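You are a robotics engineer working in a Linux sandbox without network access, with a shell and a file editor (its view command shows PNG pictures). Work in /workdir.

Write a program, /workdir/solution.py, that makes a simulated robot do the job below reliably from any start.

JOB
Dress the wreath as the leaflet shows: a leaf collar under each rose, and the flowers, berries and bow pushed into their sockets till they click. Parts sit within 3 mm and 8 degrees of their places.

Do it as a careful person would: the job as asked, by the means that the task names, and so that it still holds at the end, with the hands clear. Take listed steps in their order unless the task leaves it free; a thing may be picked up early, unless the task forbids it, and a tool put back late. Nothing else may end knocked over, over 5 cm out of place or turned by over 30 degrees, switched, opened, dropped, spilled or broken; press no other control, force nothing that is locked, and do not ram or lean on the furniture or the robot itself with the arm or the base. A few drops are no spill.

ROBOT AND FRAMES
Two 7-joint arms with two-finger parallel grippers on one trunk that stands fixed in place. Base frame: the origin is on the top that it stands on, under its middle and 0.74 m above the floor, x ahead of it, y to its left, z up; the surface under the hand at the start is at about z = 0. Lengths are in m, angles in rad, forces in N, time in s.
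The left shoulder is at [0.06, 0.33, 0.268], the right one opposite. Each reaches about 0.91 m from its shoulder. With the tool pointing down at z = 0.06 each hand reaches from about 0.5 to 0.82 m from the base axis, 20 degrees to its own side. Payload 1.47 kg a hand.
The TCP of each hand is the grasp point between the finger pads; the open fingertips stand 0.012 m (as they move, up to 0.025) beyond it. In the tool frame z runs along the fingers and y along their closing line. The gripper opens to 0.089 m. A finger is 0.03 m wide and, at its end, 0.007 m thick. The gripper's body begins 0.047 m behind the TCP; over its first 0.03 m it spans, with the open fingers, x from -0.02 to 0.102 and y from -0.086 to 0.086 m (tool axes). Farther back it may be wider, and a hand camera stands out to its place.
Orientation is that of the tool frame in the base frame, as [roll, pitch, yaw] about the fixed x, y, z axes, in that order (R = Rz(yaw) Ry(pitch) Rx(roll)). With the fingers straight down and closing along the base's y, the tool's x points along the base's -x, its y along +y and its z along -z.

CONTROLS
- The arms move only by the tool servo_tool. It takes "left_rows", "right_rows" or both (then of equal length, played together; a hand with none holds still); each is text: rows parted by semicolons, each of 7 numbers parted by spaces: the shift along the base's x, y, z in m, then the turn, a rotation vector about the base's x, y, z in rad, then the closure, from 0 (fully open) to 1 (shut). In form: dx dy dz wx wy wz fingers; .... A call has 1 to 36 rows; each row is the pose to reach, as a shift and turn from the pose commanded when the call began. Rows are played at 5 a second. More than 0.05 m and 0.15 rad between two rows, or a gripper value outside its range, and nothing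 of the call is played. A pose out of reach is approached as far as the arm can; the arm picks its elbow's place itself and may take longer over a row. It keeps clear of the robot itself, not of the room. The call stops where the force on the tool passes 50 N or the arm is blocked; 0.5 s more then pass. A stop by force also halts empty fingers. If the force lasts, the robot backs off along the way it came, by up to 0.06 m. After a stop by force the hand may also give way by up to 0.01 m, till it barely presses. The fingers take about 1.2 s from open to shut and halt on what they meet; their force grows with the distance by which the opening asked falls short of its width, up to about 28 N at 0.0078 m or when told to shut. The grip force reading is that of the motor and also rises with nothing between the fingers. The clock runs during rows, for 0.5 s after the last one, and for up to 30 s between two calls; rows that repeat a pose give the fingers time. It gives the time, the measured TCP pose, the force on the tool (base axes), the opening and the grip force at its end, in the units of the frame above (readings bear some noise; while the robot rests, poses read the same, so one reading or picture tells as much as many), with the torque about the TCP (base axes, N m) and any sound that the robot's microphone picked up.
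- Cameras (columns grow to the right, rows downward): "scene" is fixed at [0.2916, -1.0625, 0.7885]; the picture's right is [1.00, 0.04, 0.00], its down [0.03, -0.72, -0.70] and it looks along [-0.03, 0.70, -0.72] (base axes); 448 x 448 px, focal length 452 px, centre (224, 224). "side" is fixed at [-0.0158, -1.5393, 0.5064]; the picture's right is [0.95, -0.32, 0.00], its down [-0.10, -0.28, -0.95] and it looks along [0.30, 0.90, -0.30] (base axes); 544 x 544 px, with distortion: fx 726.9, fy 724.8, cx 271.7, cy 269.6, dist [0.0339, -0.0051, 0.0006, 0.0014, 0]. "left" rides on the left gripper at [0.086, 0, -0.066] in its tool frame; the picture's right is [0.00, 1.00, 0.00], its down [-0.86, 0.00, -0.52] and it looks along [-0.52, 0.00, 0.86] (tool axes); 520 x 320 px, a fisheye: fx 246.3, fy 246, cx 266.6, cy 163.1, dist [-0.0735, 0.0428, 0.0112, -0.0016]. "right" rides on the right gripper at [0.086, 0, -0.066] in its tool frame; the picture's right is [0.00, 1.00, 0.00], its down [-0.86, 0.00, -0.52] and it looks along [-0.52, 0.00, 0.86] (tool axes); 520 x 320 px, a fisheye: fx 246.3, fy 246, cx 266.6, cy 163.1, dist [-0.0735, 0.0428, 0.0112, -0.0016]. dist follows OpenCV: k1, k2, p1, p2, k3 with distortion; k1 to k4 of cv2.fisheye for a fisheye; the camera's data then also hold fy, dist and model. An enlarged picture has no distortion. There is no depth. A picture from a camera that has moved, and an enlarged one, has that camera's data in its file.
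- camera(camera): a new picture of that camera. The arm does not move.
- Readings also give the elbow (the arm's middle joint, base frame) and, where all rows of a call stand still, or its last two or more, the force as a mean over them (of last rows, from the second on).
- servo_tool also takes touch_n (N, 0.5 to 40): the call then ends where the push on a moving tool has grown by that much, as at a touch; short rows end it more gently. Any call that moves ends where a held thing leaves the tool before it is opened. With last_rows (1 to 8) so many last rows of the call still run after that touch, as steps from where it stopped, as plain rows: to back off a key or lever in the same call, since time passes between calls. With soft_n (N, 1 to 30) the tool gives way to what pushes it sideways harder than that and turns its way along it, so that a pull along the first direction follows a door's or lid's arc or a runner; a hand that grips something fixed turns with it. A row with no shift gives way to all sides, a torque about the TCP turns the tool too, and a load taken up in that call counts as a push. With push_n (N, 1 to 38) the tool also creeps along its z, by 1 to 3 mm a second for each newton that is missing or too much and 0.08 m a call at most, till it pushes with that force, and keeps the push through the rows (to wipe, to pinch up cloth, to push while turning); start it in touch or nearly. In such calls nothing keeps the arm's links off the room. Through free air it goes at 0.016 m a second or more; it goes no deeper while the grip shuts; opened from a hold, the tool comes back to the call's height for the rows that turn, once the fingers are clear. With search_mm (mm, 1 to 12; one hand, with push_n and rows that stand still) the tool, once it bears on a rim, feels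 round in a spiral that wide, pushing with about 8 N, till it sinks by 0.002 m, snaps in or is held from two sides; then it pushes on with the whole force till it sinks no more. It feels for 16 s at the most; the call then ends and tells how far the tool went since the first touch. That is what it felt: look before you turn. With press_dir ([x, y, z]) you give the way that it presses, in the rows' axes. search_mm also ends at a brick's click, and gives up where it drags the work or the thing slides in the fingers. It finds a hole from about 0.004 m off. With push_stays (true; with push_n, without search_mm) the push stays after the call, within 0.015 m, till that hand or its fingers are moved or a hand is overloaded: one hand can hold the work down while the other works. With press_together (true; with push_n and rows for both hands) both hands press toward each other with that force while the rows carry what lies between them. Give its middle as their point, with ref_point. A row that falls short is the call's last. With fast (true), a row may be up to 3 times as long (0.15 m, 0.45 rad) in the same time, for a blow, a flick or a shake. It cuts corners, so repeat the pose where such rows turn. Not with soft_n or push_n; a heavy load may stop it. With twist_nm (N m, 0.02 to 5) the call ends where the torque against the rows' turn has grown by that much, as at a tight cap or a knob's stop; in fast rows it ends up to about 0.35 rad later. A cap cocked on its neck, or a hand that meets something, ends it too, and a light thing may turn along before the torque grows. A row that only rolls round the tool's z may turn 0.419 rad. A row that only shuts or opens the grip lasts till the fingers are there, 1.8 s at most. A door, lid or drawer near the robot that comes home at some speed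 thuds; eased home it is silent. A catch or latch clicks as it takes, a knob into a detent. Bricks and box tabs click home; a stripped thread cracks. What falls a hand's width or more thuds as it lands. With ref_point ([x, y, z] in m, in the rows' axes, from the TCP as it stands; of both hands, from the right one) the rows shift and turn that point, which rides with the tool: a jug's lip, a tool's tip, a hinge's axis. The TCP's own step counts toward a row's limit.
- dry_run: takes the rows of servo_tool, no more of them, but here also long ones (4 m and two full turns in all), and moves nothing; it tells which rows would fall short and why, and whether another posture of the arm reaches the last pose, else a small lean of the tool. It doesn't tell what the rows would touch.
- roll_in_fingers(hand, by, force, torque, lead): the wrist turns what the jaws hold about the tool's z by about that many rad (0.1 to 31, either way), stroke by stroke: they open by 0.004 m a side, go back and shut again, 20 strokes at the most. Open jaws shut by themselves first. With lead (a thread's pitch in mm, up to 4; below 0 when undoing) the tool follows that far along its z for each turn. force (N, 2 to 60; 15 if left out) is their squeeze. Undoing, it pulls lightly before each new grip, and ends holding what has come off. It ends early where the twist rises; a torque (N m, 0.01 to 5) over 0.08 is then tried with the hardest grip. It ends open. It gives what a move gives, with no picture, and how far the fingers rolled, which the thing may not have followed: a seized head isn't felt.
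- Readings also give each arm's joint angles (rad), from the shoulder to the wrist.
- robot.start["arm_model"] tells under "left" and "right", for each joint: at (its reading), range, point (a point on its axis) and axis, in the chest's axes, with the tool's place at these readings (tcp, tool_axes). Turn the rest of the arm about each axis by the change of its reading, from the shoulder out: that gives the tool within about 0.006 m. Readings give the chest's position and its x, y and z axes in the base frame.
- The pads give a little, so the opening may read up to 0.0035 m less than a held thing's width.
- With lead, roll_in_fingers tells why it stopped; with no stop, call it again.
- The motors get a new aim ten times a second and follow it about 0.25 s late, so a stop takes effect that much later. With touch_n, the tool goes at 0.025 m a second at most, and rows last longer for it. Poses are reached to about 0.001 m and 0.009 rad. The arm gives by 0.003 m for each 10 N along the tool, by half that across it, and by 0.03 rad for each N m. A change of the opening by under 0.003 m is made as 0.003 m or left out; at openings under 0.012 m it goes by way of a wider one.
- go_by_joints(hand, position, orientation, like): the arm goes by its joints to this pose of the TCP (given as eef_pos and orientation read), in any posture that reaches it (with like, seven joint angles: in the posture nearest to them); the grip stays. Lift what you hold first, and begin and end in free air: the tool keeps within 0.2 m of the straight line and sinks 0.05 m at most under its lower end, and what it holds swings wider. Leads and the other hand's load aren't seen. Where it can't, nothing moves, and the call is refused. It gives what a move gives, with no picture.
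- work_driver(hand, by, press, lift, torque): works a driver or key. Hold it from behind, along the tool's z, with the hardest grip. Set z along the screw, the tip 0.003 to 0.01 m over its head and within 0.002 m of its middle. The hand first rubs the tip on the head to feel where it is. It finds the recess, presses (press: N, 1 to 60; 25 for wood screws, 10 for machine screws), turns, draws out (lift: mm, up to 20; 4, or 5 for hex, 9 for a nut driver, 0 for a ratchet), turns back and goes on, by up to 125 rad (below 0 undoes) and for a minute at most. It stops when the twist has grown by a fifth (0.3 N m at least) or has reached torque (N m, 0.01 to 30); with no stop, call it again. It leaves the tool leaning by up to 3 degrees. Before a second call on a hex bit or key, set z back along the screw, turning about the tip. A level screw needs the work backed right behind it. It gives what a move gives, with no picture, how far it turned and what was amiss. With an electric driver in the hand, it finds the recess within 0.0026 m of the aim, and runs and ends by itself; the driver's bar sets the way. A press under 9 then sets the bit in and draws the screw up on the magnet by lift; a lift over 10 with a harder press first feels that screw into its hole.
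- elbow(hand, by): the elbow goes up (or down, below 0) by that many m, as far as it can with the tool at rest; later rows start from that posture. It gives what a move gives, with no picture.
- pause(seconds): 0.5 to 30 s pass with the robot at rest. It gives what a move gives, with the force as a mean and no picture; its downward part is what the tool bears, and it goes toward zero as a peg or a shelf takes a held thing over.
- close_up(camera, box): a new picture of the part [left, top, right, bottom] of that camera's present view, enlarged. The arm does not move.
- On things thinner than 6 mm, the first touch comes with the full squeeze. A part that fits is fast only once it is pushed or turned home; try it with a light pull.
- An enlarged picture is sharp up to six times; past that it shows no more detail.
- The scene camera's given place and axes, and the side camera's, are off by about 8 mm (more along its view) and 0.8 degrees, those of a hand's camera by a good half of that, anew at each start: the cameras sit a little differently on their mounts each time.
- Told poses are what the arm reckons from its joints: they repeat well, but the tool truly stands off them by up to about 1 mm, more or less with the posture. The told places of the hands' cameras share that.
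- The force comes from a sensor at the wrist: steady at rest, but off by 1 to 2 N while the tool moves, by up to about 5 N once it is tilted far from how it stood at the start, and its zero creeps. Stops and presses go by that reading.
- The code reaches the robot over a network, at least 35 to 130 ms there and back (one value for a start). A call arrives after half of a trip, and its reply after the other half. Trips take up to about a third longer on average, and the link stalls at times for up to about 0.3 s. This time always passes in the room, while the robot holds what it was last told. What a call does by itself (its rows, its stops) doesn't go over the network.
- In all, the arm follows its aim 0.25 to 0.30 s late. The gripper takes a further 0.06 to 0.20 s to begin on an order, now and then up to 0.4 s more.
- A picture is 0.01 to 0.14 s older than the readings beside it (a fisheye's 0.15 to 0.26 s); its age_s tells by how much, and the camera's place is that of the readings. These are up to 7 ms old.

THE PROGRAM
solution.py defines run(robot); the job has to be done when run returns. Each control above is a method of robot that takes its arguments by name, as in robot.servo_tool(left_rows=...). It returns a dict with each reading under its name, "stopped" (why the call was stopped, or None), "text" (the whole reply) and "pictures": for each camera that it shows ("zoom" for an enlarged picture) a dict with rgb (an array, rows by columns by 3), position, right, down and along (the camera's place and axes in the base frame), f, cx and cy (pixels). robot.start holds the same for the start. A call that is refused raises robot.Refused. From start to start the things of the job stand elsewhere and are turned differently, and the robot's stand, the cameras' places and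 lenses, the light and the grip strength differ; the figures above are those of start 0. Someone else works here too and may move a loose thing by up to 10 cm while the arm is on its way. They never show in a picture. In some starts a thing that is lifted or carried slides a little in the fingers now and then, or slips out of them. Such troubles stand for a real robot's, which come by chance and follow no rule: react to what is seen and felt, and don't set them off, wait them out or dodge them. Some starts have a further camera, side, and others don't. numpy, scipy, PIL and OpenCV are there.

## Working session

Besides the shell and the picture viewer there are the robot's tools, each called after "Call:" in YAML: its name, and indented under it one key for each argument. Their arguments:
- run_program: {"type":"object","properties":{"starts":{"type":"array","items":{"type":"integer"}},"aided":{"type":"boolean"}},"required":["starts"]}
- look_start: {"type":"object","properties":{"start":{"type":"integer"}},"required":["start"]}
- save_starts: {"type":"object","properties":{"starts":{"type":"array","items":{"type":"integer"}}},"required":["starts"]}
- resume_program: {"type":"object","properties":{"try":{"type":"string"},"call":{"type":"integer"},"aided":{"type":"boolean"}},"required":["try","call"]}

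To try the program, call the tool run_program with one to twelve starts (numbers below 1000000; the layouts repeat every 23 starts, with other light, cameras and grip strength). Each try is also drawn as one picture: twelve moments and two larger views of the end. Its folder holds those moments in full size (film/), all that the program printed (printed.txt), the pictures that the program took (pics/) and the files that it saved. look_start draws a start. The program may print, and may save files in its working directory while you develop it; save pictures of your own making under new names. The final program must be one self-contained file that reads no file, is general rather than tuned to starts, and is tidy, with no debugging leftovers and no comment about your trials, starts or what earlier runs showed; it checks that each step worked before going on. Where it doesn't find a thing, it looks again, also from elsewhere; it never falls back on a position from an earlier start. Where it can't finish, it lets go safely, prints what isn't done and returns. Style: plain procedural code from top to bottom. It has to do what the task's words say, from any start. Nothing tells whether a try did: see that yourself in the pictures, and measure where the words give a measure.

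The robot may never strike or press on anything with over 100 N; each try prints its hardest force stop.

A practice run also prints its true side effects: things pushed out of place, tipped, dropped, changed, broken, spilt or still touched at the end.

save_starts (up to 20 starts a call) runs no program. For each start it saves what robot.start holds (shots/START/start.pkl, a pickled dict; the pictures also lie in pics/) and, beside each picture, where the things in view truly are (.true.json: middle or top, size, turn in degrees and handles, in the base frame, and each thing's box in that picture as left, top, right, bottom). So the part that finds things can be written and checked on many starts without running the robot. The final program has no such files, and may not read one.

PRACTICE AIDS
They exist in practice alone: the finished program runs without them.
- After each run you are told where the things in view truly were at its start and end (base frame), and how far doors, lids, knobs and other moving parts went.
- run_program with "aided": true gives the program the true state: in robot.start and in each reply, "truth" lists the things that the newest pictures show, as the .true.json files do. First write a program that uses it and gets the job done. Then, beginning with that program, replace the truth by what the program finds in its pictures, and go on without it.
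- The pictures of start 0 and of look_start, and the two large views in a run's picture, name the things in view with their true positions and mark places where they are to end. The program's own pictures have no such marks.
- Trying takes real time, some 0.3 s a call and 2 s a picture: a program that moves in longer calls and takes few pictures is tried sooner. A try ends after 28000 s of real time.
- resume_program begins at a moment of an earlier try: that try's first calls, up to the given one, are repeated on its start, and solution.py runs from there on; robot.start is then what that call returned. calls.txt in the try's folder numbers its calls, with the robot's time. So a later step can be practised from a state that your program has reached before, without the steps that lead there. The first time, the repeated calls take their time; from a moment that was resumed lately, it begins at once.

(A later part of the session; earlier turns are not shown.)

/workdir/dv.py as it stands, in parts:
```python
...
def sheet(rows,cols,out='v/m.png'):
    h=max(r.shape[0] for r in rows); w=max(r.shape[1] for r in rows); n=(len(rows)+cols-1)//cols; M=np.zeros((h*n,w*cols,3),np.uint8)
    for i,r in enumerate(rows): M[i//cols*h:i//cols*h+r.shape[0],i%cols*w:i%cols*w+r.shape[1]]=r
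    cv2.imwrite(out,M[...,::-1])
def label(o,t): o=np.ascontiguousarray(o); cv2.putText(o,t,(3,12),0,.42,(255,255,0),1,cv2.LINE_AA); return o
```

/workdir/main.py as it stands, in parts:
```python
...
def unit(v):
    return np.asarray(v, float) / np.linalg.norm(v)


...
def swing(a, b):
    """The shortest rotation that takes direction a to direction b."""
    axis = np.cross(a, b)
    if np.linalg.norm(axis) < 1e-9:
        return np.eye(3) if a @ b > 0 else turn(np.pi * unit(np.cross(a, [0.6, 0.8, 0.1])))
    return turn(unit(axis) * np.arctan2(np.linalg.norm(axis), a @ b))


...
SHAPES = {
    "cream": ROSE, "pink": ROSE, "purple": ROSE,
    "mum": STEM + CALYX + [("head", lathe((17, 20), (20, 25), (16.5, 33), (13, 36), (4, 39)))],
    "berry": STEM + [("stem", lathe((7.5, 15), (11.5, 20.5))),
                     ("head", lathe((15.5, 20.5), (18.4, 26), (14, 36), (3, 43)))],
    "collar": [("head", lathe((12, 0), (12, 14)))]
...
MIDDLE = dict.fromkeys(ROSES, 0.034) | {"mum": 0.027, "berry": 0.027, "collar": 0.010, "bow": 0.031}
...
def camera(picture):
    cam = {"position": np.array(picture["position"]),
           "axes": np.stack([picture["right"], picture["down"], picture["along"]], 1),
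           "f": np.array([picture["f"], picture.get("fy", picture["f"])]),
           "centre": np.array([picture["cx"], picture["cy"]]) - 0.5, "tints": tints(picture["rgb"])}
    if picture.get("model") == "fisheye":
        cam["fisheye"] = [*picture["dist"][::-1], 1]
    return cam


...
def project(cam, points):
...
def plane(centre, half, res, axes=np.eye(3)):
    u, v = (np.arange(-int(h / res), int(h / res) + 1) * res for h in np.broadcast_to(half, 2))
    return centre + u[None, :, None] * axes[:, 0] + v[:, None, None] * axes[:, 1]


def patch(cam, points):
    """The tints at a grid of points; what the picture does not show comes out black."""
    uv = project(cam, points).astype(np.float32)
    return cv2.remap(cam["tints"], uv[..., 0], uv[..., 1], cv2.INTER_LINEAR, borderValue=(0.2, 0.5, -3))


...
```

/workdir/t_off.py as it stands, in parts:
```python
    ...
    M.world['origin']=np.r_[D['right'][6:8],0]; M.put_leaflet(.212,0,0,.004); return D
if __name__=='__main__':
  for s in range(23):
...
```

Call:
run_program:
  starts: [0,1,2,3,10,15]

```text
start 0: the program ran to its end; ended at 2099 s after 1493 calls; force stops 0; side effects: none; picture: runs/020_start0/film.png
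truly, at the start (base frame, m): leaf collar middle [0.22, 0.04, 0.016], turned -90.0 degrees; leaf collar middle [0.144, 0.173, 0.014], turned -56.0 degrees; leaf collar middle [0.389, 0.013, 0.016], turned 155.0 degrees; leaf collar middle [0.398, 0.168, 0.016], turned 100.0 degrees; leaf collar middle [0.507, 0.034, 0.016], turned -110.0 degrees; leaf collar middle [0.499, 0.148, 0.016], turned -7.0 degrees; yellow mum middle [0.19, -0.07, 0.031], turned -90.0 degrees; purple rose middle [0.553, -0.488, 0.023], turned 54.0 degrees; berry pick middle [0.407, -0.44, 0.031], turned -81.0 degrees; pink rose middle [0.403, -0.65, 0.032], turned 120.0 degrees; yellow mum middle [0.47, -0.07, 0.031], turned -90.0 degrees; cream rose middle [0.482, -0.717, 0.023], turned 105.0 degrees; berry pick middle [0.309, -0.575, 0.031], turned -82.0 degrees; cream rose middle [0.38, -0.57, 0.034], turned -90.0 degrees; yellow mum middle [0.206, -0.454, 0.029], turned -78.0 degrees; pink rose middle [0.396, -0.504, 0.032], turned -104.0 degrees
truly, at the end (base frame, m): leaf collar middle [0.446, -0.296, 0.036], turned -115.0 degrees; leaf collar middle [0.256, -0.348, 0.036], turned -97.0 degrees; leaf collar middle [0.363, -0.365, 0.036], turned 151.0 degrees; leaf collar middle [0.261, -0.129, 0.036], turned 95.0 degrees; leaf collar middle [0.448, -0.189, 0.036], turned -102.0 degrees; leaf collar middle [0.368, -0.117, 0.036], turned -41.0 degrees; yellow mum middle [0.19, -0.07, 0.031], turned -90.0 degrees; purple rose middle [0.4, 0.095, 0.032], turned 30.0 degrees; berry pick middle [0.407, -0.44, 0.031], turned -81.0 degrees; pink rose middle [0.363, -0.365, 0.054], turned 36.0 degrees; yellow mum middle [0.47, -0.07, 0.031], turned -90.0 degrees; cream rose middle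 [0.447, -0.189, 0.054], turned 111.0 degrees; berry pick middle [0.309, -0.575, 0.031], turned -82.0 degrees; cream rose middle [0.445, -0.296, 0.054], turned 56.0 degrees; yellow mum middle [0.206, -0.454, 0.029], turned -78.0 degrees; pink rose middle [0.368, -0.116, 0.054], turned 70.0 degrees
#1493 Not done: purple at socket 2, bow at socket 0, berry at socket 3, berry at socket 7, berry at socket 11, mum at socket 1, mum at socket 5, mum at socket 9, mum at socket 13

start 1: the program ran to its end; ended at 2784 s after 2053 calls; force stops 0; side effects: none; picture: runs/020_start1/film.png
truly, at the start (base frame, m): leaf collar middle [0.27, 0.09, 0.016], turned -90.0 degrees; leaf collar middle [0.343, 0.285, 0.013], turned -99.0 degrees; leaf collar middle [0.38, 0.09, 0.016], turned -56.0 degrees; leaf collar middle [0.45, 0.273, 0.016], turned -179.0 degrees; leaf collar middle [0.538, 0.096, 0.016], turned 2.0 degrees; leaf collar middle [0.572, 0.225, 0.013], turned -123.0 degrees; yellow mum middle [0.347, 0.2, 0.029], turned -63.0 degrees; purple rose middle [0.515, -0.44, 0.034], turned -90.0 degrees; berry pick middle [0.349, -0.48, 0.031], turned -30.0 degrees; pink rose middle [0.548, -0.53, 0.032], turned -149.0 degrees; yellow mum middle [0.52, -0.02, 0.031], turned -90.0 degrees; cream rose middle [0.566, -0.64, 0.023], turned -179.0 degrees; berry pick middle [0.238, -0.595, 0.031], turned -120.0 degrees; cream rose middle [0.43, -0.52, 0.034], turned -90.0 degrees; yellow mum middle [0.359, -0.406, 0.029], turned -47.0 degrees; pink rose middle [0.43, -0.435, 0.034], turned -90.0 degrees
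truly, at the end (base frame, m): leaf collar middle [0.309, -0.299, 0.036], turned -101.0 degrees; leaf collar middle [0.497, -0.136, 0.036], turned -143.0 degrees; leaf collar middle [0.497, -0.244, 0.036], turned -75.0 degrees; leaf collar middle [0.31, -0.078, 0.036], turned -169.0 degrees; leaf collar middle [0.415, -0.313, 0.036], turned 0.0 degrees; leaf collar middle [0.416, -0.065, 0.036], turned -151.0 degrees; yellow mum middle [0.464, -0.287, 0.051], turned 178.0 degrees; purple rose middle [0.309, -0.299, 0.054], turned -92.0 degrees; berry pick middle [0.361, -0.318, 0.053], turned -148.0 degrees; pink rose middle [0.417, -0.065, 0.054], turned 123.0 degrees; yellow mum middle [0.27, -0.26, 0.051], turned -66.0 degrees; cream rose middle [0.498, -0.136, 0.054], turned -102.0 degrees; berry pick middle [0.509, -0.19, 0.053], turned -171.0 degrees; cream rose middle [0.497, -0.243, 0.054], turned 32.0 degrees; yellow mum middle [0.271, -0.117, 0.051], turned -49.0 degrees; pink rose middle [0.416, -0.314, 0.054], turned 80.0 degrees
#2053 The wreath is dressed.

start 2: the program ran to its end; ended at 1438 s after 996 calls; force stops 0; side effects: none; picture: runs/020_start2/film.png
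truly, at the start (base frame, m): leaf collar middle [0.203, 0.026, 0.016], turned -5.0 degrees; leaf collar middle [0.188, 0.156, 0.016], turned 22.0 degrees; leaf collar middle [0.317, 0.012, 0.016], turned -137.0 degrees; leaf collar middle [0.313, 0.162, 0.016], turned 53.0 degrees; leaf collar middle [0.45, 0.019, 0.016], turned -150.0 degrees; leaf collar middle [0.471, 0.209, 0.016], turned 22.0 degrees; yellow mum middle [0.19, -0.07, 0.031], turned -90.0 degrees; purple rose middle [0.522, -0.503, 0.023], turned -149.0 degrees; berry pick middle [0.341, -0.547, 0.031], turned 75.0 degrees; pink rose middle [0.465, -0.575, 0.034], turned -90.0 degrees; yellow mum middle [0.47, -0.07, 0.031], turned -90.0 degrees; cream rose middle [0.491, -0.686, 0.032], turned -90.0 degrees; berry pick middle [0.308, -0.503, 0.031], turned -87.0 degrees; cream rose middle [0.336, -0.587, 0.032], turned -117.0 degrees; yellow mum middle [0.191, -0.443, 0.029], turned 82.0 degrees; pink rose middle [0.321, -0.663, 0.025], turned -62.0 degrees
truly, at the end (base frame, m): leaf collar middle [0.448, -0.187, 0.036], turned 15.0 degrees; leaf collar middle [0.26, -0.13, 0.036], turned 17.0 degrees; leaf collar middle [0.367, -0.365, 0.036], turned -126.0 degrees; leaf collar middle [0.367, -0.116, 0.036], turned 40.0 degrees; leaf collar middle [0.447, -0.294, 0.036], turned -144.0 degrees; leaf collar middle [0.33, 0.03, 0.016], turned 14.0 degrees; yellow mum middle [0.19, -0.07, 0.031], turned -90.0 degrees; purple rose middle [0.522, -0.503, 0.023], turned -149.0 degrees; berry pick middle [0.341, -0.547, 0.031], turned 75.0 degrees; pink rose middle [0.465, -0.575, 0.034], turned -90.0 degrees; yellow mum middle [0.47, -0.07, 0.031], turned -90.0 degrees; cream rose middle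 [0.491, -0.686, 0.032], turned -90.0 degrees; berry pick middle [0.308, -0.503, 0.031], turned -87.0 degrees; cream rose middle [0.336, -0.587, 0.032], turned -117.0 degrees; yellow mum middle [0.191, -0.443, 0.029], turned 82.0 degrees; pink rose middle [0.321, -0.663, 0.025], turned -62.0 degrees
#996 Not done: collar at socket 2, cream at socket 6, cream at socket 8, pink at socket 4, pink at socket 10, purple at socket 2, purple at socket 12, bow at socket 0, berry at socket 3, berry at socket 7, berry at socket 11, mum at socket 1, mum at socket 5, mum at socket 9, mum at socket 13

start 3: the program ran to its end; ended at 3437 s after 2326 calls; force stops 0; side effects: none; picture: runs/020_start3/film.png
truly, at the start (base frame, m): leaf collar middle [0.189, 0.018, 0.016], turned -113.0 degrees; leaf collar middle [0.138, 0.191, 0.013], turned 118.0 degrees; leaf collar middle [0.365, 0.04, 0.016], turned 73.0 degrees; leaf collar middle [0.33, 0.152, 0.016], turned -39.0 degrees; leaf collar middle [0.509, 0.048, 0.015], turned -102.0 degrees; leaf collar middle [0.509, 0.198, 0.015], turned 88.0 degrees; yellow mum middle [0.19, -0.07, 0.031], turned -90.0 degrees; purple rose middle [0.383, -0.446, 0.032], turned -78.0 degrees; berry pick middle [0.237, -0.558, 0.029], turned -113.0 degrees; pink rose middle [0.509, -0.566, 0.023], turned -125.0 degrees; yellow mum middle [0.47, -0.07, 0.031], turned -90.0 degrees; cream rose middle [0.472, -0.687, 0.032], turned -84.0 degrees; berry pick middle [0.329, -0.482, 0.03], turned 105.0 degrees; cream rose middle [0.392, -0.532, 0.025], turned 54.0 degrees; yellow mum middle [0.223, -0.447, 0.029], turned 152.0 degrees; pink rose middle [0.213, -0.662, 0.032], turned 175.0 degrees
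truly, at the end (base frame, m): leaf collar middle [0.448, -0.291, 0.036], turned -111.0 degrees; leaf collar middle [0.364, -0.115, 0.036], turned -156.0 degrees; leaf collar middle [0.367, -0.363, 0.036], turned 81.0 degrees; leaf collar middle [0.446, -0.184, 0.036], turned -36.0 degrees; leaf collar middle [0.261, -0.35, 0.036], turned 40.0 degrees; leaf collar middle [0.258, -0.13, 0.036], turned 65.0 degrees; yellow mum middle [0.19, -0.07, 0.031], turned -90.0 degrees; purple rose middle [0.258, -0.13, 0.054], turned 114.0 degrees; berry pick middle [0.317, 0.037, 0.03], turned -159.0 degrees; pink rose middle [0.368, -0.363, 0.054], turned 170.0 degrees; yellow mum middle [0.47, -0.07, 0.031], turned -90.0 degrees; cream rose middle [0.446, -0.184, 0.054], turned 151.0 degrees; berry pick middle [0.161, 0.083, 0.029], turned -38.0 degrees; cream rose middle [0.448, -0.291, 0.054], turned 12.0 degrees; yellow mum middle [0.223, -0.447, 0.029], turned 152.0 degrees; pink rose middle [0.364, -0.114, 0.054], turned 108.0 degrees
#2326 Not done: bow at socket 0, berry at socket 3, berry at socket 7, berry at socket 11, mum at socket 1, mum at socket 5, mum at socket 9, mum at socket 13

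start 10: the program ran to its end; ended at 121 s after 74 calls; force stops 0; side effects: none; picture: runs/020_start10/film.png
truly, at the start (base frame, m): leaf collar middle [0.22, 0.04, 0.016], turned -90.0 degrees; leaf collar middle [0.184, 0.149, 0.016], turned -83.0 degrees; leaf collar middle [0.323, 0.073, 0.016], turned 59.0 degrees; leaf collar middle [0.36, 0.21, 0.016], turned -13.0 degrees; leaf collar middle [0.44, 0.04, 0.016], turned -22.0 degrees; leaf collar middle [0.467, 0.187, 0.016], turned -177.0 degrees; yellow mum middle [0.142, 0.025, 0.02], turned -121.0 degrees; purple rose middle [0.465, -0.49, 0.034], turned -90.0 degrees; berry pick middle [0.254, -0.46, 0.031], turned 56.0 degrees; pink rose middle [0.465, -0.575, 0.034], turned -90.0 degrees; yellow mum middle [0.47, -0.07, 0.031], turned -90.0 degrees; cream rose middle [0.465, -0.66, 0.034], turned -90.0 degrees; berry pick middle [0.362, -0.613, 0.031], turned 98.0 degrees; cream rose middle [0.38, -0.57, 0.034], turned -90.0 degrees; yellow mum middle [0.218, -0.624, 0.029], turned -175.0 degrees; pink rose middle [0.341, -0.486, 0.032], turned 84.0 degrees
truly, at the end (base frame, m): leaf collar middle [0.22, 0.04, 0.016], turned -90.0 degrees; leaf collar middle [0.184, 0.149, 0.016], turned -83.0 degrees; leaf collar middle [0.323, 0.073, 0.016], turned 59.0 degrees; leaf collar middle [0.36, 0.21, 0.016], turned -13.0 degrees; leaf collar middle [0.44, 0.04, 0.016], turned -22.0 degrees; leaf collar middle [0.467, 0.187, 0.016], turned -177.0 degrees; yellow mum middle [0.142, 0.025, 0.02], turned -121.0 degrees; purple rose middle [0.465, -0.49, 0.034], turned -90.0 degrees; berry pick middle [0.254, -0.46, 0.031], turned 56.0 degrees; pink rose middle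 [0.465, -0.575, 0.034], turned -90.0 degrees; yellow mum middle [0.47, -0.07, 0.031], turned -90.0 degrees; cream rose middle [0.465, -0.66, 0.034], turned -90.0 degrees; berry pick middle [0.362, -0.613, 0.031], turned 98.0 degrees; cream rose middle [0.38, -0.57, 0.034], turned -90.0 degrees; yellow mum middle [0.218, -0.624, 0.029], turned -175.0 degrees; pink rose middle [0.341, -0.486, 0.032], turned 84.0 degrees
#74 Not done: collar at socket 2, collar at socket 4, collar at socket 6, collar at socket 8, collar at socket 10, collar at socket 12, cream at socket 6, cream at socket 8, pink at socket 4, pink at socket 10, purple at socket 2, purple at socket 12, bow at socket 0, berry at socket 3, berry at socket 7, berry at socket 11, mum at socket 1, mum at socket 5, mum at socket 9, mum at socket 13

start 15: the program ran to its end; ended at 2279 s after 1915 calls; force stops 0; side effects: none; picture: runs/020_start15/film.png
truly, at the start (base frame, m): leaf collar middle [0.22, 0.04, 0.016], turned -90.0 degrees; leaf collar middle [0.153, 0.159, 0.016], turned -7.0 degrees; leaf collar middle [0.33, 0.04, 0.016], turned -56.0 degrees; leaf collar middle [0.272, 0.167, 0.016], turned 49.0 degrees; leaf collar middle [0.476, 0.017, 0.016], turned -165.0 degrees; leaf collar middle [0.481, 0.197, 0.016], turned 44.0 degrees; yellow mum middle [0.14, -0.036, 0.02], turned -14.0 degrees; purple rose middle [0.315, -0.716, 0.023], turned -149.0 degrees; berry pick middle [0.137, -0.251, 0.022], turned -173.0 degrees; pink rose middle [0.518, -0.571, 0.023], turned 68.0 degrees; yellow mum middle [0.47, -0.07, 0.031], turned -90.0 degrees; cream rose middle [0.237, -0.555, 0.032], turned -103.0 degrees; berry pick middle [0.272, -0.438, 0.031], turned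 -108.0 degrees; cream rose middle [0.38, -0.57, 0.034], turned -90.0 degrees; yellow mum middle [0.161, -0.487, 0.029], turned -85.0 degrees; pink rose middle [0.348, -0.485, 0.032], turned -161.0 degrees
truly, at the end (base frame, m): leaf collar middle [0.447, -0.292, 0.036], turned -75.0 degrees; leaf collar middle [0.26, -0.35, 0.036], turned -43.0 degrees; leaf collar middle [0.367, -0.363, 0.036], turned -57.0 degrees; leaf collar middle [0.365, -0.114, 0.036], turned 48.0 degrees; leaf collar middle [0.446, -0.184, 0.036], turned -176.0 degrees; leaf collar middle [0.257, -0.13, 0.036], turned 49.0 degrees; yellow mum middle [0.14, -0.036, 0.02], turned -14.0 degrees; purple rose middle [0.332, 0.032, 0.032], turned 116.0 degrees; berry pick middle [0.137, -0.251, 0.022], turned -173.0 degrees; pink rose middle [0.364, -0.115, 0.054], turned 32.0 degrees; yellow mum middle [0.47, -0.07, 0.031], turned -90.0 degrees; cream rose middle [0.446, -0.184, 0.054], turned 11.0 degrees; berry pick middle [0.272, -0.438, 0.031], turned -108.0 degrees; cream rose middle [0.447, -0.292, 0.054], turned 174.0 degrees; yellow mum middle [0.161, -0.487, 0.029], turned -85.0 degrees; pink rose middle [0.367, -0.364, 0.054], turned 135.0 degrees
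#1915 Not done: purple at socket 2, bow at socket 0, berry at socket 3, berry at socket 7, berry at socket 11, mum at socket 1, mum at socket 5, mum at socket 9, mum at socket 13
```

```bash
cd /workdir
cat runs/020_start10/out.txt | cut -c1-200; echo ------; grep -n "socket\|lost\|laid\|refused\|sight\|probe" runs/020_start2/out.txt | cut -c1-170 | head -70
```

```text
#20    calibrated 4 53 0.18 [ 3.293e+02 -2.405e+02 -3.000e-01 -1.200e+00]
#44    calibrated 4 52 0.34 [ 329.3 -240.3   -0.6   -4.3]
#68    calibrated 4 52 0.23 [ 329.5 -240.6   -0.    -4.8]
#74 Not done: collar at socket 2, collar at socket 4, collar at socket 6, collar at socket 8, collar at socket 10, collar at socket 12, cream at socket 6, cream at socket 8, pink at socket 4, pink at 
------
10:#60    sight [ 0.1 -1.2  0. ]
11:#63    socket 4 lean 0 room 6.1
12:#68    probe 0 0 height 15.5 [0.0, 0.0, 0.0] [0.02, 0.02, -0.01]
13:#74    probe 1 0 height -0.8 [0.1, 0.0, -0.3] [-0.01, 0.01, 0.01]
14:#76 collar in socket 4 at 123 s
20:#94    sight [-0.8 -0.4  0. ]
21:#97    socket 6 lean 0 room 5.5
22:#102    probe 0 0 height -0.3 [0.0, -0.1, 0.1] [0.02, 0.0, 0.0]
23:#104 collar in socket 6 at 161 s
29:#123    sight [ 0.1 -1.1  0. ]
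30:#126    socket 8 lean 0 room 7.1
31:#131    probe 0 0 height 13.6 [0.0, 0.0, -0.4] [0.01, 0.02, 0.0]
32:#137    probe 1 0 height 14.5 [-0.2, -0.1, -0.1] [0.05, 0.02, 0.0]
33:#143    probe -1 0 height -0.4 [0.0, -0.2, -0.3] [0.04, 0.01, 0.0]
34:#145 collar in socket 8 at 218 s
41:#172    sight [-0.3 -1.1  0. ]
42:#175    socket 10 lean 0 room 6.9
43:#176    probe 0 0 height -0.8 [0.2, -0.3, -0.1] [0.06, 0.02, 0.0]
44:#178 collar in socket 10 at 269 s
50:#204    sight [-0.1 -0.1  0. ]
51:#207    socket 12 lean 0 room 6.3
52:#212    probe 0 0 height -0.8 [0.3, -0.3, -0.1] [0.06, 0.02, 0.01]
53:#214 collar in socket 12 at 321 s
59:#240    laid down, lean 0, height -0.2
65:#267    laid down, lean 0, height 0.6
71:#294    laid down, lean 0, height 0.4
77:#321    laid down, lean 0, height 0.0
83:#344    laid down, lean 0, height 0.2
89:#367    laid down, lean 0, height -0.8
95:#395    laid down, lean 0, height 0.1
101:#422    laid down, lean 0, height 0.0
107:#445    laid down, lean 0, height -1.1
113:#472    laid down, lean 0, height -0.1
119:#499    laid down, lean 0, height 0.1
125:#522    laid down, lean 0, height -0.4
131:#549    laid down, lean 0, height -0.2
137:#572    laid down, lean 0, height -0.1
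143:#599    laid down, lean 0, height 0.7
149:#627    laid down, lean 0, height -0.2
155:#650    laid down, lean 0, height -0.5
161:#673    laid down, lean 0, height -0.5
167:#696    laid down, lean 0, height -0.1
173:#723    laid down, lean 0, height -0.6
179:#746    laid down, lean 0, height 0.1
185:#770    laid down, lean 0, height -0.1
191:#793    laid down, lean 0, height -0.6
197:#820    laid down, lean 0, height 0.0
203:#843    laid down, lean 0, height -0.8
209:#870    laid down, lean 0, height 1.0
215:#897    laid down, lean 0, height 0.4
221:#920    laid down, lean 0, height -0.6
227:#943    laid down, lean 0, height -0.6
233:#966    laid down, lean 0, height -0.5
239:#989    laid down, lean 0, height -1.0
240:#996 Not done: collar at socket 2, cream at socket 6, cream at socket 8, pink at socket 4, pink at socket 10, purple at socket 2, purple at socket 12, bow at socket 0
```

```bash
cd /workdir && grep -h "measured" runs/020_start*/out.txt | cut -c1-140 | awk 'NR%2==0' | head -50
```

```text
#363    measured cream moved [ 5.1 -3.5 -4.3] tip [ 4.1 -2.3 -4.4] turned 3 fill 0.20 aside -0.2
#453    measured cream moved [ 0.1 -0.2 -2.4] tip [-4.2 -5.7 -3. ] turned 12 fill 0.18 aside -0.1
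#521    measured cream moved [ 1.6  2.9 -2.3] tip [ 2.3  3.1 -2. ] turned 1 fill 0.30 aside 0.4
#709    measured pink moved [ 2.2 -0.9 -3.3] tip [ 1.1  0.9 -3.4] turned 4 fill 0.45 aside -2.9
#800    measured purple moved [-0.2 -3.  -4.9] tip [-2.8 -3.3 -5. ] turned 4 fill 0.24 aside -0.2
#916    measured purple moved [ 1.3 -2.4  0.3] tip [-3.  -3.1  1.8] turned 8 fill 0.49 aside -0.5
#987    measured pink moved [1.9 1.5 0.4] tip [ 0.8  1.1 -1.5] turned 4 fill 0.63 aside -1.8
#1052    measured pink moved [-4.7 -4.5  0.3] tip [-1.7 -4.6 -3. ] turned 8 fill 0.47 aside 0.4
#1146    measured pink moved [ 0.8  2.4 -2.3] tip [ 2.   1.7 -1.7] turned 3 fill 0.34 aside -0.9
#1235    measured purple moved [-1.4 -2.5  0.2] tip [-9.7 -3.1  1.2] turned 14 fill 0.57 aside -0.6
#1319    measured purple moved [-2.4 -2.3 -0.2] tip [-11.   -2.5   0.8] turned 15 fill 0.59 aside -0.9
#1390    measured purple moved [-2.8 -2.8  1. ] tip [-10.6  -3.    1.9] turned 13 fill 0.56 aside -0.1
#408    measured cream moved [-6.7 -1.2 -1.2] tip [ 0.1 -0.7 -1.8] turned 12 fill 0.16 aside -0.1
#486    measured cream moved [-7.2 -0.3 -0.6] tip [-0.8 -1.7 -1.2] turned 11 fill 0.16 aside 0.6
#562    measured cream moved [-7.1  3.2 -1.1] tip [ 1.2  1.  -1.8] turned 15 fill 0.16 aside -0.6
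#688    measured pink moved [ 0.3 -0.   0.3] tip [ 0.9 -0.5 -0.7] turned 2 fill 0.33 aside -0.5
#739    measured cream moved [15.6 -2.6 -1.6] tip [  8.   -0.8 -29.5] turned 51 fill 0.50 aside -0.8
#867    measured cream moved [ 1.4 -0.3 -3. ] tip [-16.    0.    1.9] turned 31 fill 0.34 aside 0.1
#934    measured cream moved [-5.5 -1.2  0.6] tip [-13.5  -1.    1.5] turned 14 fill 0.45 aside 0.2
#1003    measured cream moved [ 1.5  2.1 -2.8] tip [-16.4   0.3   2.3] turned 32 fill 0.32 aside -0.8
#1075    measured cream moved [ 1.  -1.  -3.1] tip [-16.7  -1.5   1.9] turned 31 fill 0.31 aside -0.2
#1155    measured pink moved [ 0.3 -0.  -0.4] tip [ 0.  -0.9 -0.4] turned 1 fill 0.50 aside -0.5
#1263    measured purple moved [-0.6  0.5 -0. ] tip [ 0.1 -0.  -0. ] turned 2 fill 0.49 aside -0.8
#1389    measured cream moved [ 0.4  0.  -2.2] tip [ 0.3 -1.6 -2.3] turned 3 fill 0.53 aside -0.6
#1504    measured cream moved [-5.1  0.1 -0.9] tip [-11.6   0.3  -0.3] turned 11 fill 0.53 aside -0.4
#1595    measured berry moved [ 0.  -0.1  0.3] tip [ 0.9 -0.4  0.3] turned 2 fill 0.47 aside -0.2
#1687    measured berry moved [-0.1 -0.2 -0.4] tip [ 2.6 -1.  -0.3] turned 6 fill 0.46 aside -0.8
#1776    measured mum moved [4.  1.2 3.9] tip [4.5 0.9 3.9] turned 1 fill 0.47 aside -0.9
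#1857    measured mum moved [-0.7  0.4 -2. ] tip [-0.9 -0.6 -2. ] turned 2 fill 0.44 aside -0.6
#1952    measured bow moved [-1.5  2.3  0.3] tip [ 0.2 -1.1  1. ] turned 10 fill 0.29 aside -0.6
#2032    measured bow moved [-0.3  2.2  0.4] tip [-0.5 -0.3  0.3] turned 6 fill 0.27 aside -0.5
#406    measured cream moved [ 0.9 -1.5 -1.5] tip [ 0.1 -0.6 -1.5] turned 2 fill 0.33 aside -1.8
#518    measured pink moved [ 0.2  0.2 -0.8] tip [-0.1  1.5 -0.8] turned 2 fill 0.38 aside -1.5
#620    measured purple moved [ 1.3 -0.1 -0.4] tip [ 0.6  0.9 -0.4] turned 2 fill 0.39 aside -1.8
#722    measured purple moved [ 1.  -0.4 -1.4] tip [ 0.9 -1.  -1.4] turned 1 fill 0.39 aside -1.8
#802    measured purple moved [ 1.2 -0.8 -0.8] tip [ 0.6 -0.  -0.8] turned 2 fill 0.39 aside -1.9
#886    measured purple moved [ 1.2 -0.1 -0.5] tip [ 1.1  0.5 -0.5] turned 1 fill 0.40 aside -1.9
#965    measured purple moved [ 0.9 -0.2 -0.6] tip [ 0.9 -0.4 -0.6] turned 0 fill 0.40 aside -1.8
#1049    measured purple moved [ 1.5 -0.7 -1.4] tip [ 0.6 -0.2 -1.5] turned 2 fill 0.39 aside -1.4
#1132    measured purple moved [ 0.7 -0.8 -1.1] tip [-0.8 -1.  -1.1] turned 3 fill 0.38 aside -1.2
#1212    measured purple moved [ 1.2 -0.5 -0.9] tip [ 0.8 -0.9 -0.9] turned 1 fill 0.40 aside -1.8
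#1294    measured purple moved [ 0.9 -0.1 -1.1] tip [ 1.8 -0.9 -1. ] turned 2 fill 0.40 aside -1.9
#1376    measured purple moved [ 1.3  0.2 -1.8] tip [ 0.9 -0.8 -1.9] turned 2 fill 0.39 aside -1.6
#1460    measured purple moved [ 0.4 -0.3 -0.8] tip [ 0.6  0.3 -0.8] turned 1 fill 0.40 aside -2.1
#1539    measured purple moved [ 0.8 -0.1 -0.8] tip [ 1.1 -0.3 -0.7] turned 1 fill 0.41 aside -1.6
#1622    measured purple moved [ 1.6 -0.3 -0.9] tip [ 1.2 -0.5 -0.9] turned 1 fill 0.42 aside -1.6
#1704    measured purple moved [ 1.2 -0.3 -0.8] tip [ 0.8 -0.5 -0.8] turned 1 fill 0.40 aside -1.8
#1786    measured purple moved [ 1.6 -0.1 -1.5] tip [ 1.8 -1.5 -1.5] turned 2 fill 0.39 aside -1.8
#1863    measured purple moved [ 1.2 -0.1 -1. ] tip [ 1.1 -0.3 -1. ] turned 0 fill 0.40 aside -1.6
#293    measured cream moved [ 1.9 -0.6 -1. ] tip [ 1.6 -0.7 -0.9] turned 1 fill 0.39 aside 0.1
```

```bash
cd /workdir && cat > t_stem.py <<'E'
from dv import *
import main as M, glob, re
def load(f):
    held,cams,part=pickle.load(open(f,'rb')); return held,[c|{'tints':c['tints'].astype(np.float32)} for c in cams],part
def rgb_of(t):
    a,b,l=t[...,0]-.19,t[...,1]-.36,t[...,2]+5.0
    g=l+(a-b)/3; return (255*np.clip((np.exp(np.dstack([g-a,g,g+b]))-8)/255,0,1)**.6).astype(np.uint8)
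def show(held,cams,part,n=180):
    kind=held['kind']; out=[]; c0=held['point']-(M.MIDDLE[kind]-.01)*held['axes'][:,2]
    for cam in cams:
        axes=M.swing(cam['axes'][:,2],M.unit(c0-cam['position']))@cam['axes']; res=.045/n
        g=M.plane(c0,.0225,res,axes); t=M.patch(cam,g); o=np.ascontiguousarray(rgb_of(t))
        if part:
            v={'position':cam['position'],'axes':axes,'f':np.linalg.norm(c0-cam['position'])/res,'centre':np.array(o.shape[:2])//2}
            for name,P in M.SHAPES[kind][:2]:
                uv=M.project(v,(P-M.MIDDLE[kind]*M.UP)@part['axes'].T+part['point']); cv2.polylines(o,[cv2.convexHull(np.rint(uv*16).astype(np.int32))],True,(0,255,255),1,cv2.LINE_AA,4)
        out.append(o[::-1,::-1])
    return np.hstack(out)
if __name__=='__main__':
    rows=[]
    for f in sys.argv[1:]:
        s,n=f.split(':'); held,cams,part=load(glob.glob(f'runs/{s}/stem_{n}.pkl')[0]); rows.append(label(show(held,cams,part),f))
    sheet(rows,3)
E
python t_stem.py 020_start0:{363,453,521,709,800,1235} 020_start1:{408,688,739,867,1595,1776,1952} 020_start15:{406,620}
```

```text
(no output)
```

View /workdir/v/m.png

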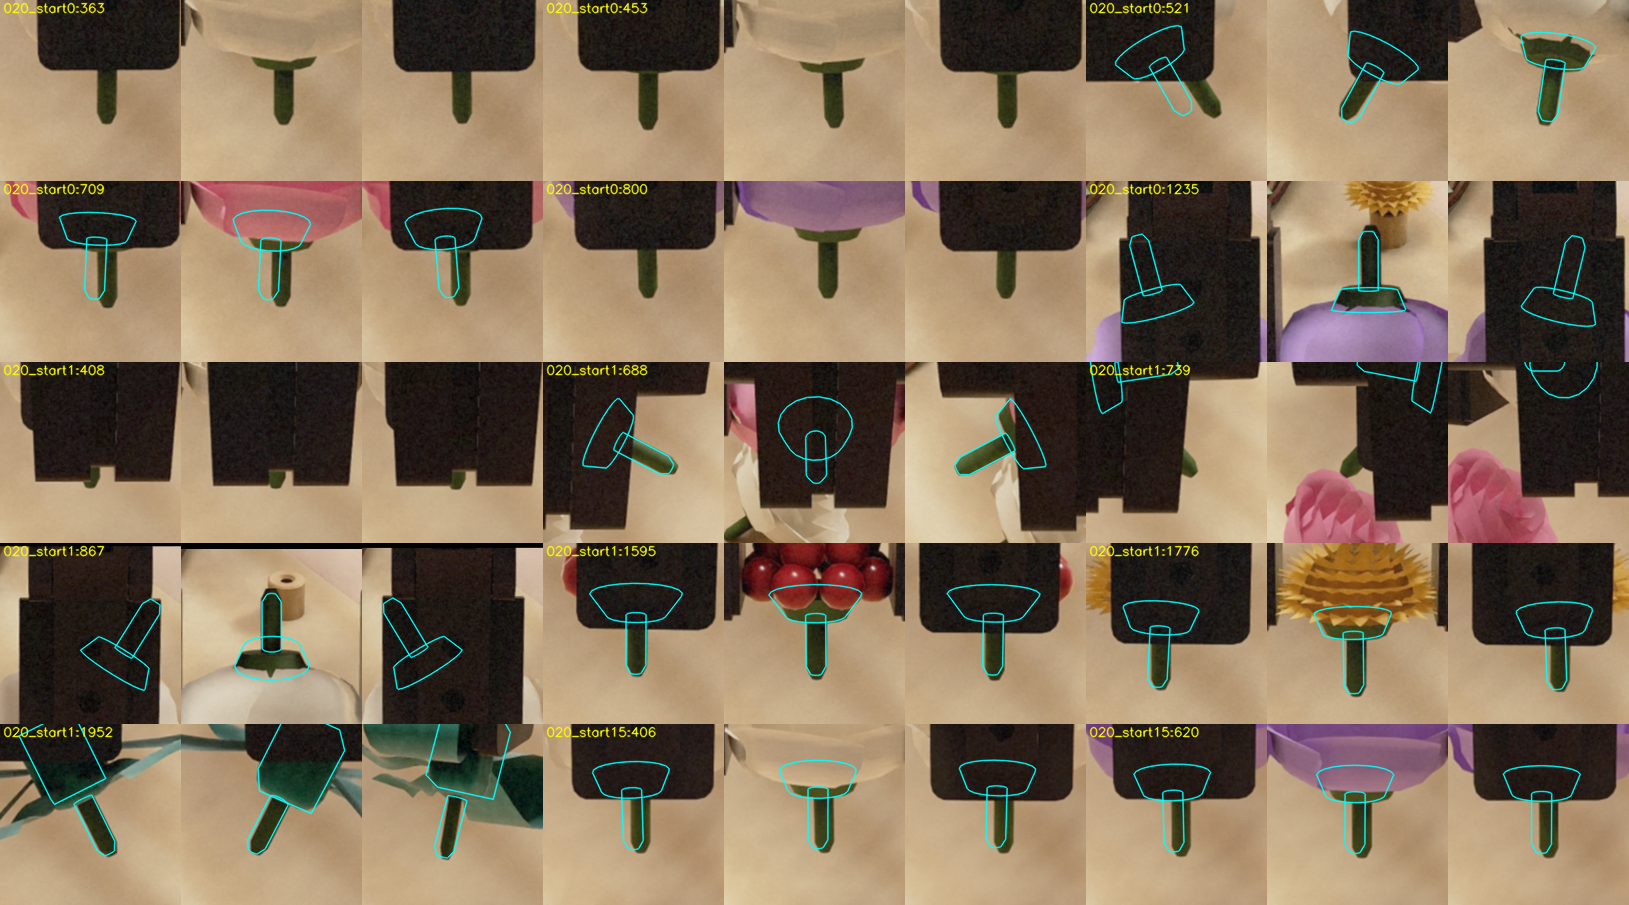

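```bash
cd /workdir && grep -v "look \|survey" runs/020_start0/out.txt | sed -n '46,200p' | cut -c1-130 | awk '!/width|check/' | head -125
```

```text
#219    sight [ 0.3 -0.   0. ]
#222    socket 2 lean 12 room 5.2
#227    probe 0 0 height 3.1 [-0.3, 0.1, 0.3] [0.03, -0.03, 0.0]
#229 collar in socket 2 at 352 s
#229 collar [ 557.2 -486.2   12. ] 0deg 0.30 0
#250 collar [509.2   4.3  12. ] 0deg 0.83 0
#260    grasp lean 2 askew 11 room 2.1 [0.609, 0.492, 0.016, 1.775, 0.014, 0.906, -2.501]
#268    sight [ 0.  -0.2  0. ]
#271    socket 8 lean 12 room 5.3
#276    probe 0 0 height 3.6 [0.4, -0.3, 0.8] [0.08, 0.01, 0.03]
#278 collar in socket 8 at 424 s
#278 cream [ 548.2 -465.2   34. ] 0deg 0.59 0
#286 cream [ 374.2 -574.7   34. ] 0deg 0.80 0
#295    grasp lean 0 askew 1 room 14.3 [-0.538, -0.047, -0.106, 2.459, -0.007, 0.731, -1.686]
#322    measured cream moved [ 0.1 -1.5 -2.3] tip [-4.2 -3.2 -2.6] turned 8 fill 0.16 aside 0.1
#327    laid down, lean 1, height 0.2
#329 cream [329.   29.8  28.6] 0deg 1.00 0
#339    grasp lean 0 askew 2 room 22.1 [0.967, 0.105, -0.037, 2.29, 0.007, 0.744, -2.738]
#363    measured cream moved [ 5.1 -3.5 -4.3] tip [ 4.1 -2.3 -4.4] turned 3 fill 0.20 aside -0.2
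#368    laid down, lean 2, height -1.4
#370 cream [329.   29.8  28.6] 0deg 1.00 0
#381    grasp lean 0 askew 3 room 22.5 [0.949, 0.099, -0.023, 2.293, -0.002, 0.742, -2.742]
#404    measured cream moved [ 2.4 -1.  -3.2] tip [ 0.3 -2.4 -3.2] turned 4 fill 0.38 aside -2.1
#406    sight [-0.1 -0.   0. ]
#409    socket 6 lean 3 room 10.7
#414    probe 0 0 height 4.2 [-0.4, -0.7, 2.3] [0.12, 0.02, 0.01]
#415    push 10 height 2.2 [1.7, -0.6, -0.3] True
#417 cream in socket 6 at 598 s
#417 cream [ 483.7 -709.7   34. ] 0deg 0.76 0
#427    grasp lean 0 askew 1 room 14.5 [-0.7, 0.475, -0.049, 1.782, 0.028, 0.883, 2.906]
#453    measured cream moved [ 0.1 -0.2 -2.4] tip [-4.2 -5.7 -3. ] turned 12 fill 0.18 aside -0.1
#458    laid down, lean 1, height 0.2
#460 cream [329.   29.8  28.6] 0deg 1.00 0
#470    grasp lean 4 askew 45 room 9.1 [0.962, 0.204, 0.038, 2.187, -0.08, 0.796, 2.349]
#483    measured cream moved [-4.3 -1.7 -1.5] tip [-1.2 -5.6 -5.3] turned 11 fill 0.51 aside 0.1
#488    laid down, lean 36, height 2.8
#490 cream [329.   29.8  28.6] 0deg 1.00 0
#501    grasp lean 16 askew 30 room 7.7 [0.724, 0.225, 0.028, 2.161, 0.349, 0.878, 1.009]
#521    measured cream moved [ 1.6  2.9 -2.3] tip [ 2.3  3.1 -2. ] turned 1 fill 0.30 aside 0.4
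#524    sight [-1.8 -0.6  0. ]
#527    socket 8 lean 29 room 11.8
#532    probe 0 0 height 18.4 [-0.3, -0.4, 0.3] [0.02, 0.03, -0.01]
#538    probe 1 0 height 17.5 [-0.4, -0.1, 0.0] [0.03, 0.02, -0.01]
#544    probe -1 0 height 18.4 [-0.3, -0.4, 0.3] [0.02, 0.02, -0.02]
#550    probe 0 1 height 18.3 [-0.5, -0.5, 0.2] [0.05, -0.01, -0.02]
#556    probe 0 -1 height 18.5 [-0.2, -0.3, 0.3] [0.05, -0.01, -0.02]
#562    probe 2 0 height 17.9 [-0.6, -0.1, 0.1] [0.02, -0.03, 0.0]
#567    probe -2 0 height 18.4 [-0.3, -0.5, 0.4] [0.05, 0.0, -0.02]
#582    measured cream moved [-6.3  2.1 -1.8] tip [-0.3 -1.2  0.7] turned 12 fill 0.33 aside -0.4
#585    sight [-1.9  0.4  0. ]
#588    socket 8 lean 19 room 9.0
#589    probe 0 0 height 17.3 [-0.1, -0.6, 0.2] [0.07, -0.01, -0.01]
#594    probe 1 0 height 15.7 [-0.5, -0.6, 0.1] [0.06, -0.04, 0.0]
#600    probe -1 0 height 17.2 [-0.2, -0.5, 0.4] [0.07, -0.02, -0.01]
#606    probe 0 1 height 16.9 [-0.5, -0.9, 0.3] [0.09, -0.03, -0.02]
#612    probe 0 -1 height 17.1 [-0.4, -0.6, 0.5] [0.08, -0.05, -0.01]
#617    probe 2 0 height 10.1 [-0.3, -0.1, 0.2] [0.02, 0.0, 0.0]
#623    probe -2 0 height 17.5 [0.1, -0.5, 0.1] [0.08, 0.01, -0.02]
#629    laid down, lean 19, height 1.4
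#631 cream [329.   29.8  28.6] 0deg 1.00 0
#642    grasp lean 4 askew 45 room 9.9 [0.873, 0.016, 0.045, 2.457, 0.024, 0.602, -0.183]
#644 pink [ 394.9 -505.    42.6] 4deg 0.86 0
#656    grasp lean 0 askew 2 room 10.2 [-0.44, -0.117, -0.044, 2.546, -0.002, 0.709, 1.091]
#669    lost the pink
#669 pink [ 401.2 -650.2   43.5] 2deg 0.85 0
#682    grasp lean 0 askew 2 room 9.3 [-0.806, 0.157, 0.054, 2.217, -0.012, 0.768, -1.798]
#709    measured pink moved [ 2.2 -0.9 -3.3] tip [ 1.1  0.9 -3.4] turned 4 fill 0.45 aside -2.9
#712    sight [-1.9 -0.4  0. ]
#715    socket 4 lean 5 room 15.9
#720    probe 0 0 height 4.5 [0.5, -0.4, 0.7] [0.06, -0.03, 0.01]
#721    push 10 height 3.0 [0.5, 0.4, 0.1] True
#723 pink in socket 4 at 990 s
#723 purple [ 300.7 -712.7   34.2] 2deg 0.83 0
#734    grasp lean 0 askew 2 room 14.5 [-1.035, 0.134, 0.028, 2.278, -0.012, 0.733, -2.047]
#757    measured purple moved [ 0.9 -1.3 -2.5] tip [-1.2 -3.5 -2.6] turned 5 fill 0.23 aside -0.9
#762    laid down, lean 1, height -0.0
#764 purple [409.   89.8  28.6] 0deg 1.00 0
#775    grasp lean 0 askew 2 room 23.0 [0.838, 0.384, 0.04, 1.899, -0.021, 0.848, -2.773]
#800    measured purple moved [-0.2 -3.  -4.9] tip [-2.8 -3.3 -5. ] turned 4 fill 0.24 aside -0.2
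#805    laid down, lean 2, height -2.8
#807 pink [327.4 140.9  31. ] 49deg 0.78 0
#819    grasp lean 18 askew 30 room 9.0 [1.073, 0.201, -0.026, 2.318, 0.244, 0.314, -0.438]
#839    lost the pink
#839 purple [428.4  71.6  46.1] 8deg 0.60 0
#850    grasp lean 0 askew 1 room 22.7 [0.75, 0.384, 0.084, 1.897, -0.042, 0.86, -2.817]
#875    measured purple moved [ 0.5 -0.4 -2.3] tip [-0.3 -0.7 -2.3] turned 1 fill 0.47 aside -3.0
#877    sight [-0.   0.5  0. ]
#880    socket 12 lean 1 room 10.9
#885    probe 0 0 height 3.1 [-0.5, -0.5, 0.6] [0.03, -0.08, 0.03]
#886    push 10 height 3.0 [-0.5, -1.0, 1.3] False
#887    push 16 height 1.9 [0.2, -1.1, 0.6] True
#889 purple in socket 12 at 1205 s
#889 purple [ 552.4 -489.    10. ] 180deg 1.10 1
#900    grasp lean 16 askew 165 room 2.6 [-0.393, 0.258, -0.019, 2.211, 0.475, 0.579, 1.705]
#916    measured purple moved [ 1.3 -2.4  0.3] tip [-3.  -3.1  1.8] turned 8 fill 0.49 aside -0.5
#921    laid down, lean 54, height 0.3
#923 purple [409.   89.8  28.6] 0deg 1.00 0
#935    grasp lean 1 askew 180 room 5.5 [0.927, 0.464, -0.01, 1.822, -0.01, 0.874, 2.494]
#949    measured purple moved [-2.6 -2.5 -0.3] tip [-10.5  -3.    0.6] turned 13 fill 0.56 aside -0.8
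#954    laid down, lean 55, height -4.1
#956 pink [310.4 179.7  31.5] 85deg 0.55 0
#968    grasp lean 24 askew 60 room 7.9 [0.925, 0.719, 0.021, 1.388, 0.333, 1.316, 0.798]
#987    measured pink moved [1.9 1.5 0.4] tip [ 0.8  1.1 -1.5] turned 4 fill 0.63 aside -1.8
#990    lost the pink
#990 purple [399.9 106.2  19.4] 177deg 1.16 0
#1000    grasp lean 0 askew 180 room 5.9 [0.859, 0.435, 0.056, 1.873, -0.035, 0.84, -1.684]
#1017    measured purple moved [-4.5 -1.6  1.2] tip [-12.6  -2.3   2.2] turned 14 fill 0.61 aside -1.2
#1024    laid down, lean 54, height -4.8
#1026 pink [333.7  91.   32.8] 75deg 0.63 0
#1038    grasp lean 30 askew 45 room 7.5 [0.867, 0.065, 0.168, 2.519, 1.152, 0.164, -1.44]
#1052    measured pink moved [-4.7 -4.5  0.3] tip [-1.7 -4.6 -3. ] turned 8 fill 0.47 aside 0.4
#1054    sight [-0.2 -0.6  0. ]
#1057    socket 10 lean 53 room 2.5
#1060    probe 0 0 height 20.7 [0.2, -0.9, -0.5] [0.14, -0.02, 0.01]
#1066    probe 1 0 height 20.6 [0.0, -0.9, -0.3] [0.14, 0.0, 0.01]
#1072    probe -1 0 height 20.6 [0.2, -1.0, -0.8] [0.18, 0.0, 0.01]
#1078    probe 0 1 height 20.7 [0.1, -0.9, -0.5] [0.14, -0.01, 0.0]
#1084    probe 0 -1 height 20.6 [0.1, -0.4, -0.8] [0.13, 0.0, 0.02]
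```

```bash
cd /workdir && sed -n '/^#20 /,/^#26 /p' runs/020_start10/log.txt | cut -c1-230 | head -24; echo; grep -v "look \|survey" runs/020_start3/out.txt | awk '!/width|check/' | sed -n '/berry/,$p' | head -24 | cut -c1-140
```

```text
#20 37.7 set_up>calibrate>snap close_up {'camera': 'right', 'box': [109, 5, 425, 320]}
  >>>    calibrated 4 53 0.18 [ 3.293e+02 -2.405e+02 -3.000e-01 -1.200e+00]
#21 37.7 set_up camera {'camera': 'scene'}
#22 37.7 set_up camera {'camera': 'left'}
#23 37.7 set_up camera {'camera': 'right'}
#24 40.8 set_up>calibrate>travel>go go_by_joints {'hand': 'right', 'position': [0.35, -0.479, 0.284], 'orientation': [3.072, -0.207, -0.142], 'like': [-0.475, -0.714, -0.002, 2.551, 0.001, 1.087, -0.327]}
    right pos [0.3505, -0.4797, 0.2844] rpy [3.075, -0.204, -0.141] F [0.8, -0.4, 0.2] T [0.06, 0.11, 0.02] w 0.0887 q [-0.483, -0.71, 0.003, 2.546, 0.009, 1.091, -0.335]
#25 43.3 set_up>calibrate>travel>go go_by_joints {'hand': 'right', 'position': [0.18, -0.69, 0.318], 'orientation': [3.142, 0.0, -0.6], 'like': [-1.249, -0.339, 0.0, 2.124, 0.0, 1.356, -0.649]}
    right pos [0.1804, -0.6896, 0.3179] rpy [3.14, -0.002, -0.598] F [0.0, -0.2, 0.0] T [0.04, 0.01, 0.01] w 0.0887 q [-1.269, -0.34, 0.017, 2.126, 0.005, 1.354, -0.654]
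#26 47.3 set_up>calibrate>travel>go go_by_joints {'hand': 'left', 'position': [0.33, -0.25, 0.246], 'orientation': [3.142, 0.0, 0.965], 'like': [1.135, 0.618, 0.0, 1.129, -0.0, 1.394, 2.1]}

#1225 berry [ 326.3 -483.    34. ] 0deg 0.61 0
#1237    grasp lean 18 askew 120 room 2.2 [-0.344, -0.054, -0.089, 2.473, -0.084, 1.037, -2.667]
#1254    measured berry moved [ 0.8 -1.7 -0.3] tip [ 0.5 -2.  -0.8] turned 1 fill 1.11 aside 1.2
#1258    laid down, lean 18, height 1.5
#1260 berry [330.2  30.   28.7] 0deg 1.00 0
#1271    grasp lean 0 askew 180 room 7.2 [0.885, 0.136, 0.096, 2.297, -0.016, 0.709, -2.887]
#1287    measured berry moved [ 7.1  0.1 -1.7] tip [ 9.2  1.1 -1.7] turned 6 fill 0.66 aside -0.9
#1291    laid down, lean 0, height 14.7
#1293 berry [330.2  30.   28.7] 0deg 1.00 0
#1304    grasp lean 1 askew 180 room 7.2 [0.757, 0.122, 0.176, 2.321, -0.047, 0.675, -2.744]
#1320    measured berry moved [ 7.6 -0.8 -1.9] tip [ 9.7 -0.6 -1.8] turned 7 fill 0.62 aside 1.0
#1324    laid down, lean 0, height 12.2
#1326 bow [423.8 150.5   9.2] 135deg 0.57 0
#1341    grasp lean 45 askew 0 room 1.6 [1.038, 0.237, 0.052, 2.29, -1.679, 0.463, -2.522]
#1368    measured bow moved [ 1.   1.8 -0.8] tip [ 0.8 -0.9 -0.9] turned 6 fill 0.24 aside 0.0
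#1373    laid down, lean 0, height -1.6
#1375 bow [230.5 110.4  28.7] 0deg 1.00 0
#1386    grasp lean 22 askew 0 room 15.6 [1.101, 0.578, 0.072, 1.557, 0.024, 1.384, -1.41]
#1414    measured bow moved [ 5.9 -8.8 -7. ] tip [ -7.4  13.  -20.4] turned 56 fill -0.28 aside -0.1
#1419    laid down, lean 0, height 3.0
#1421 bow [230.5 110.4  28.7] 0deg 1.00 0
#1431    grasp lean 22 askew 0 room 7.0 [1.178, -0.072, 0.073, 2.609, -0.56, 0.312, -0.939]
#1455    measured bow moved [-0.   1.3  0.9] tip [ 0.  -1.8  0.8] turned 7 fill 0.26 aside 0.4
#1460    laid down, lean 6, height -0.7
```

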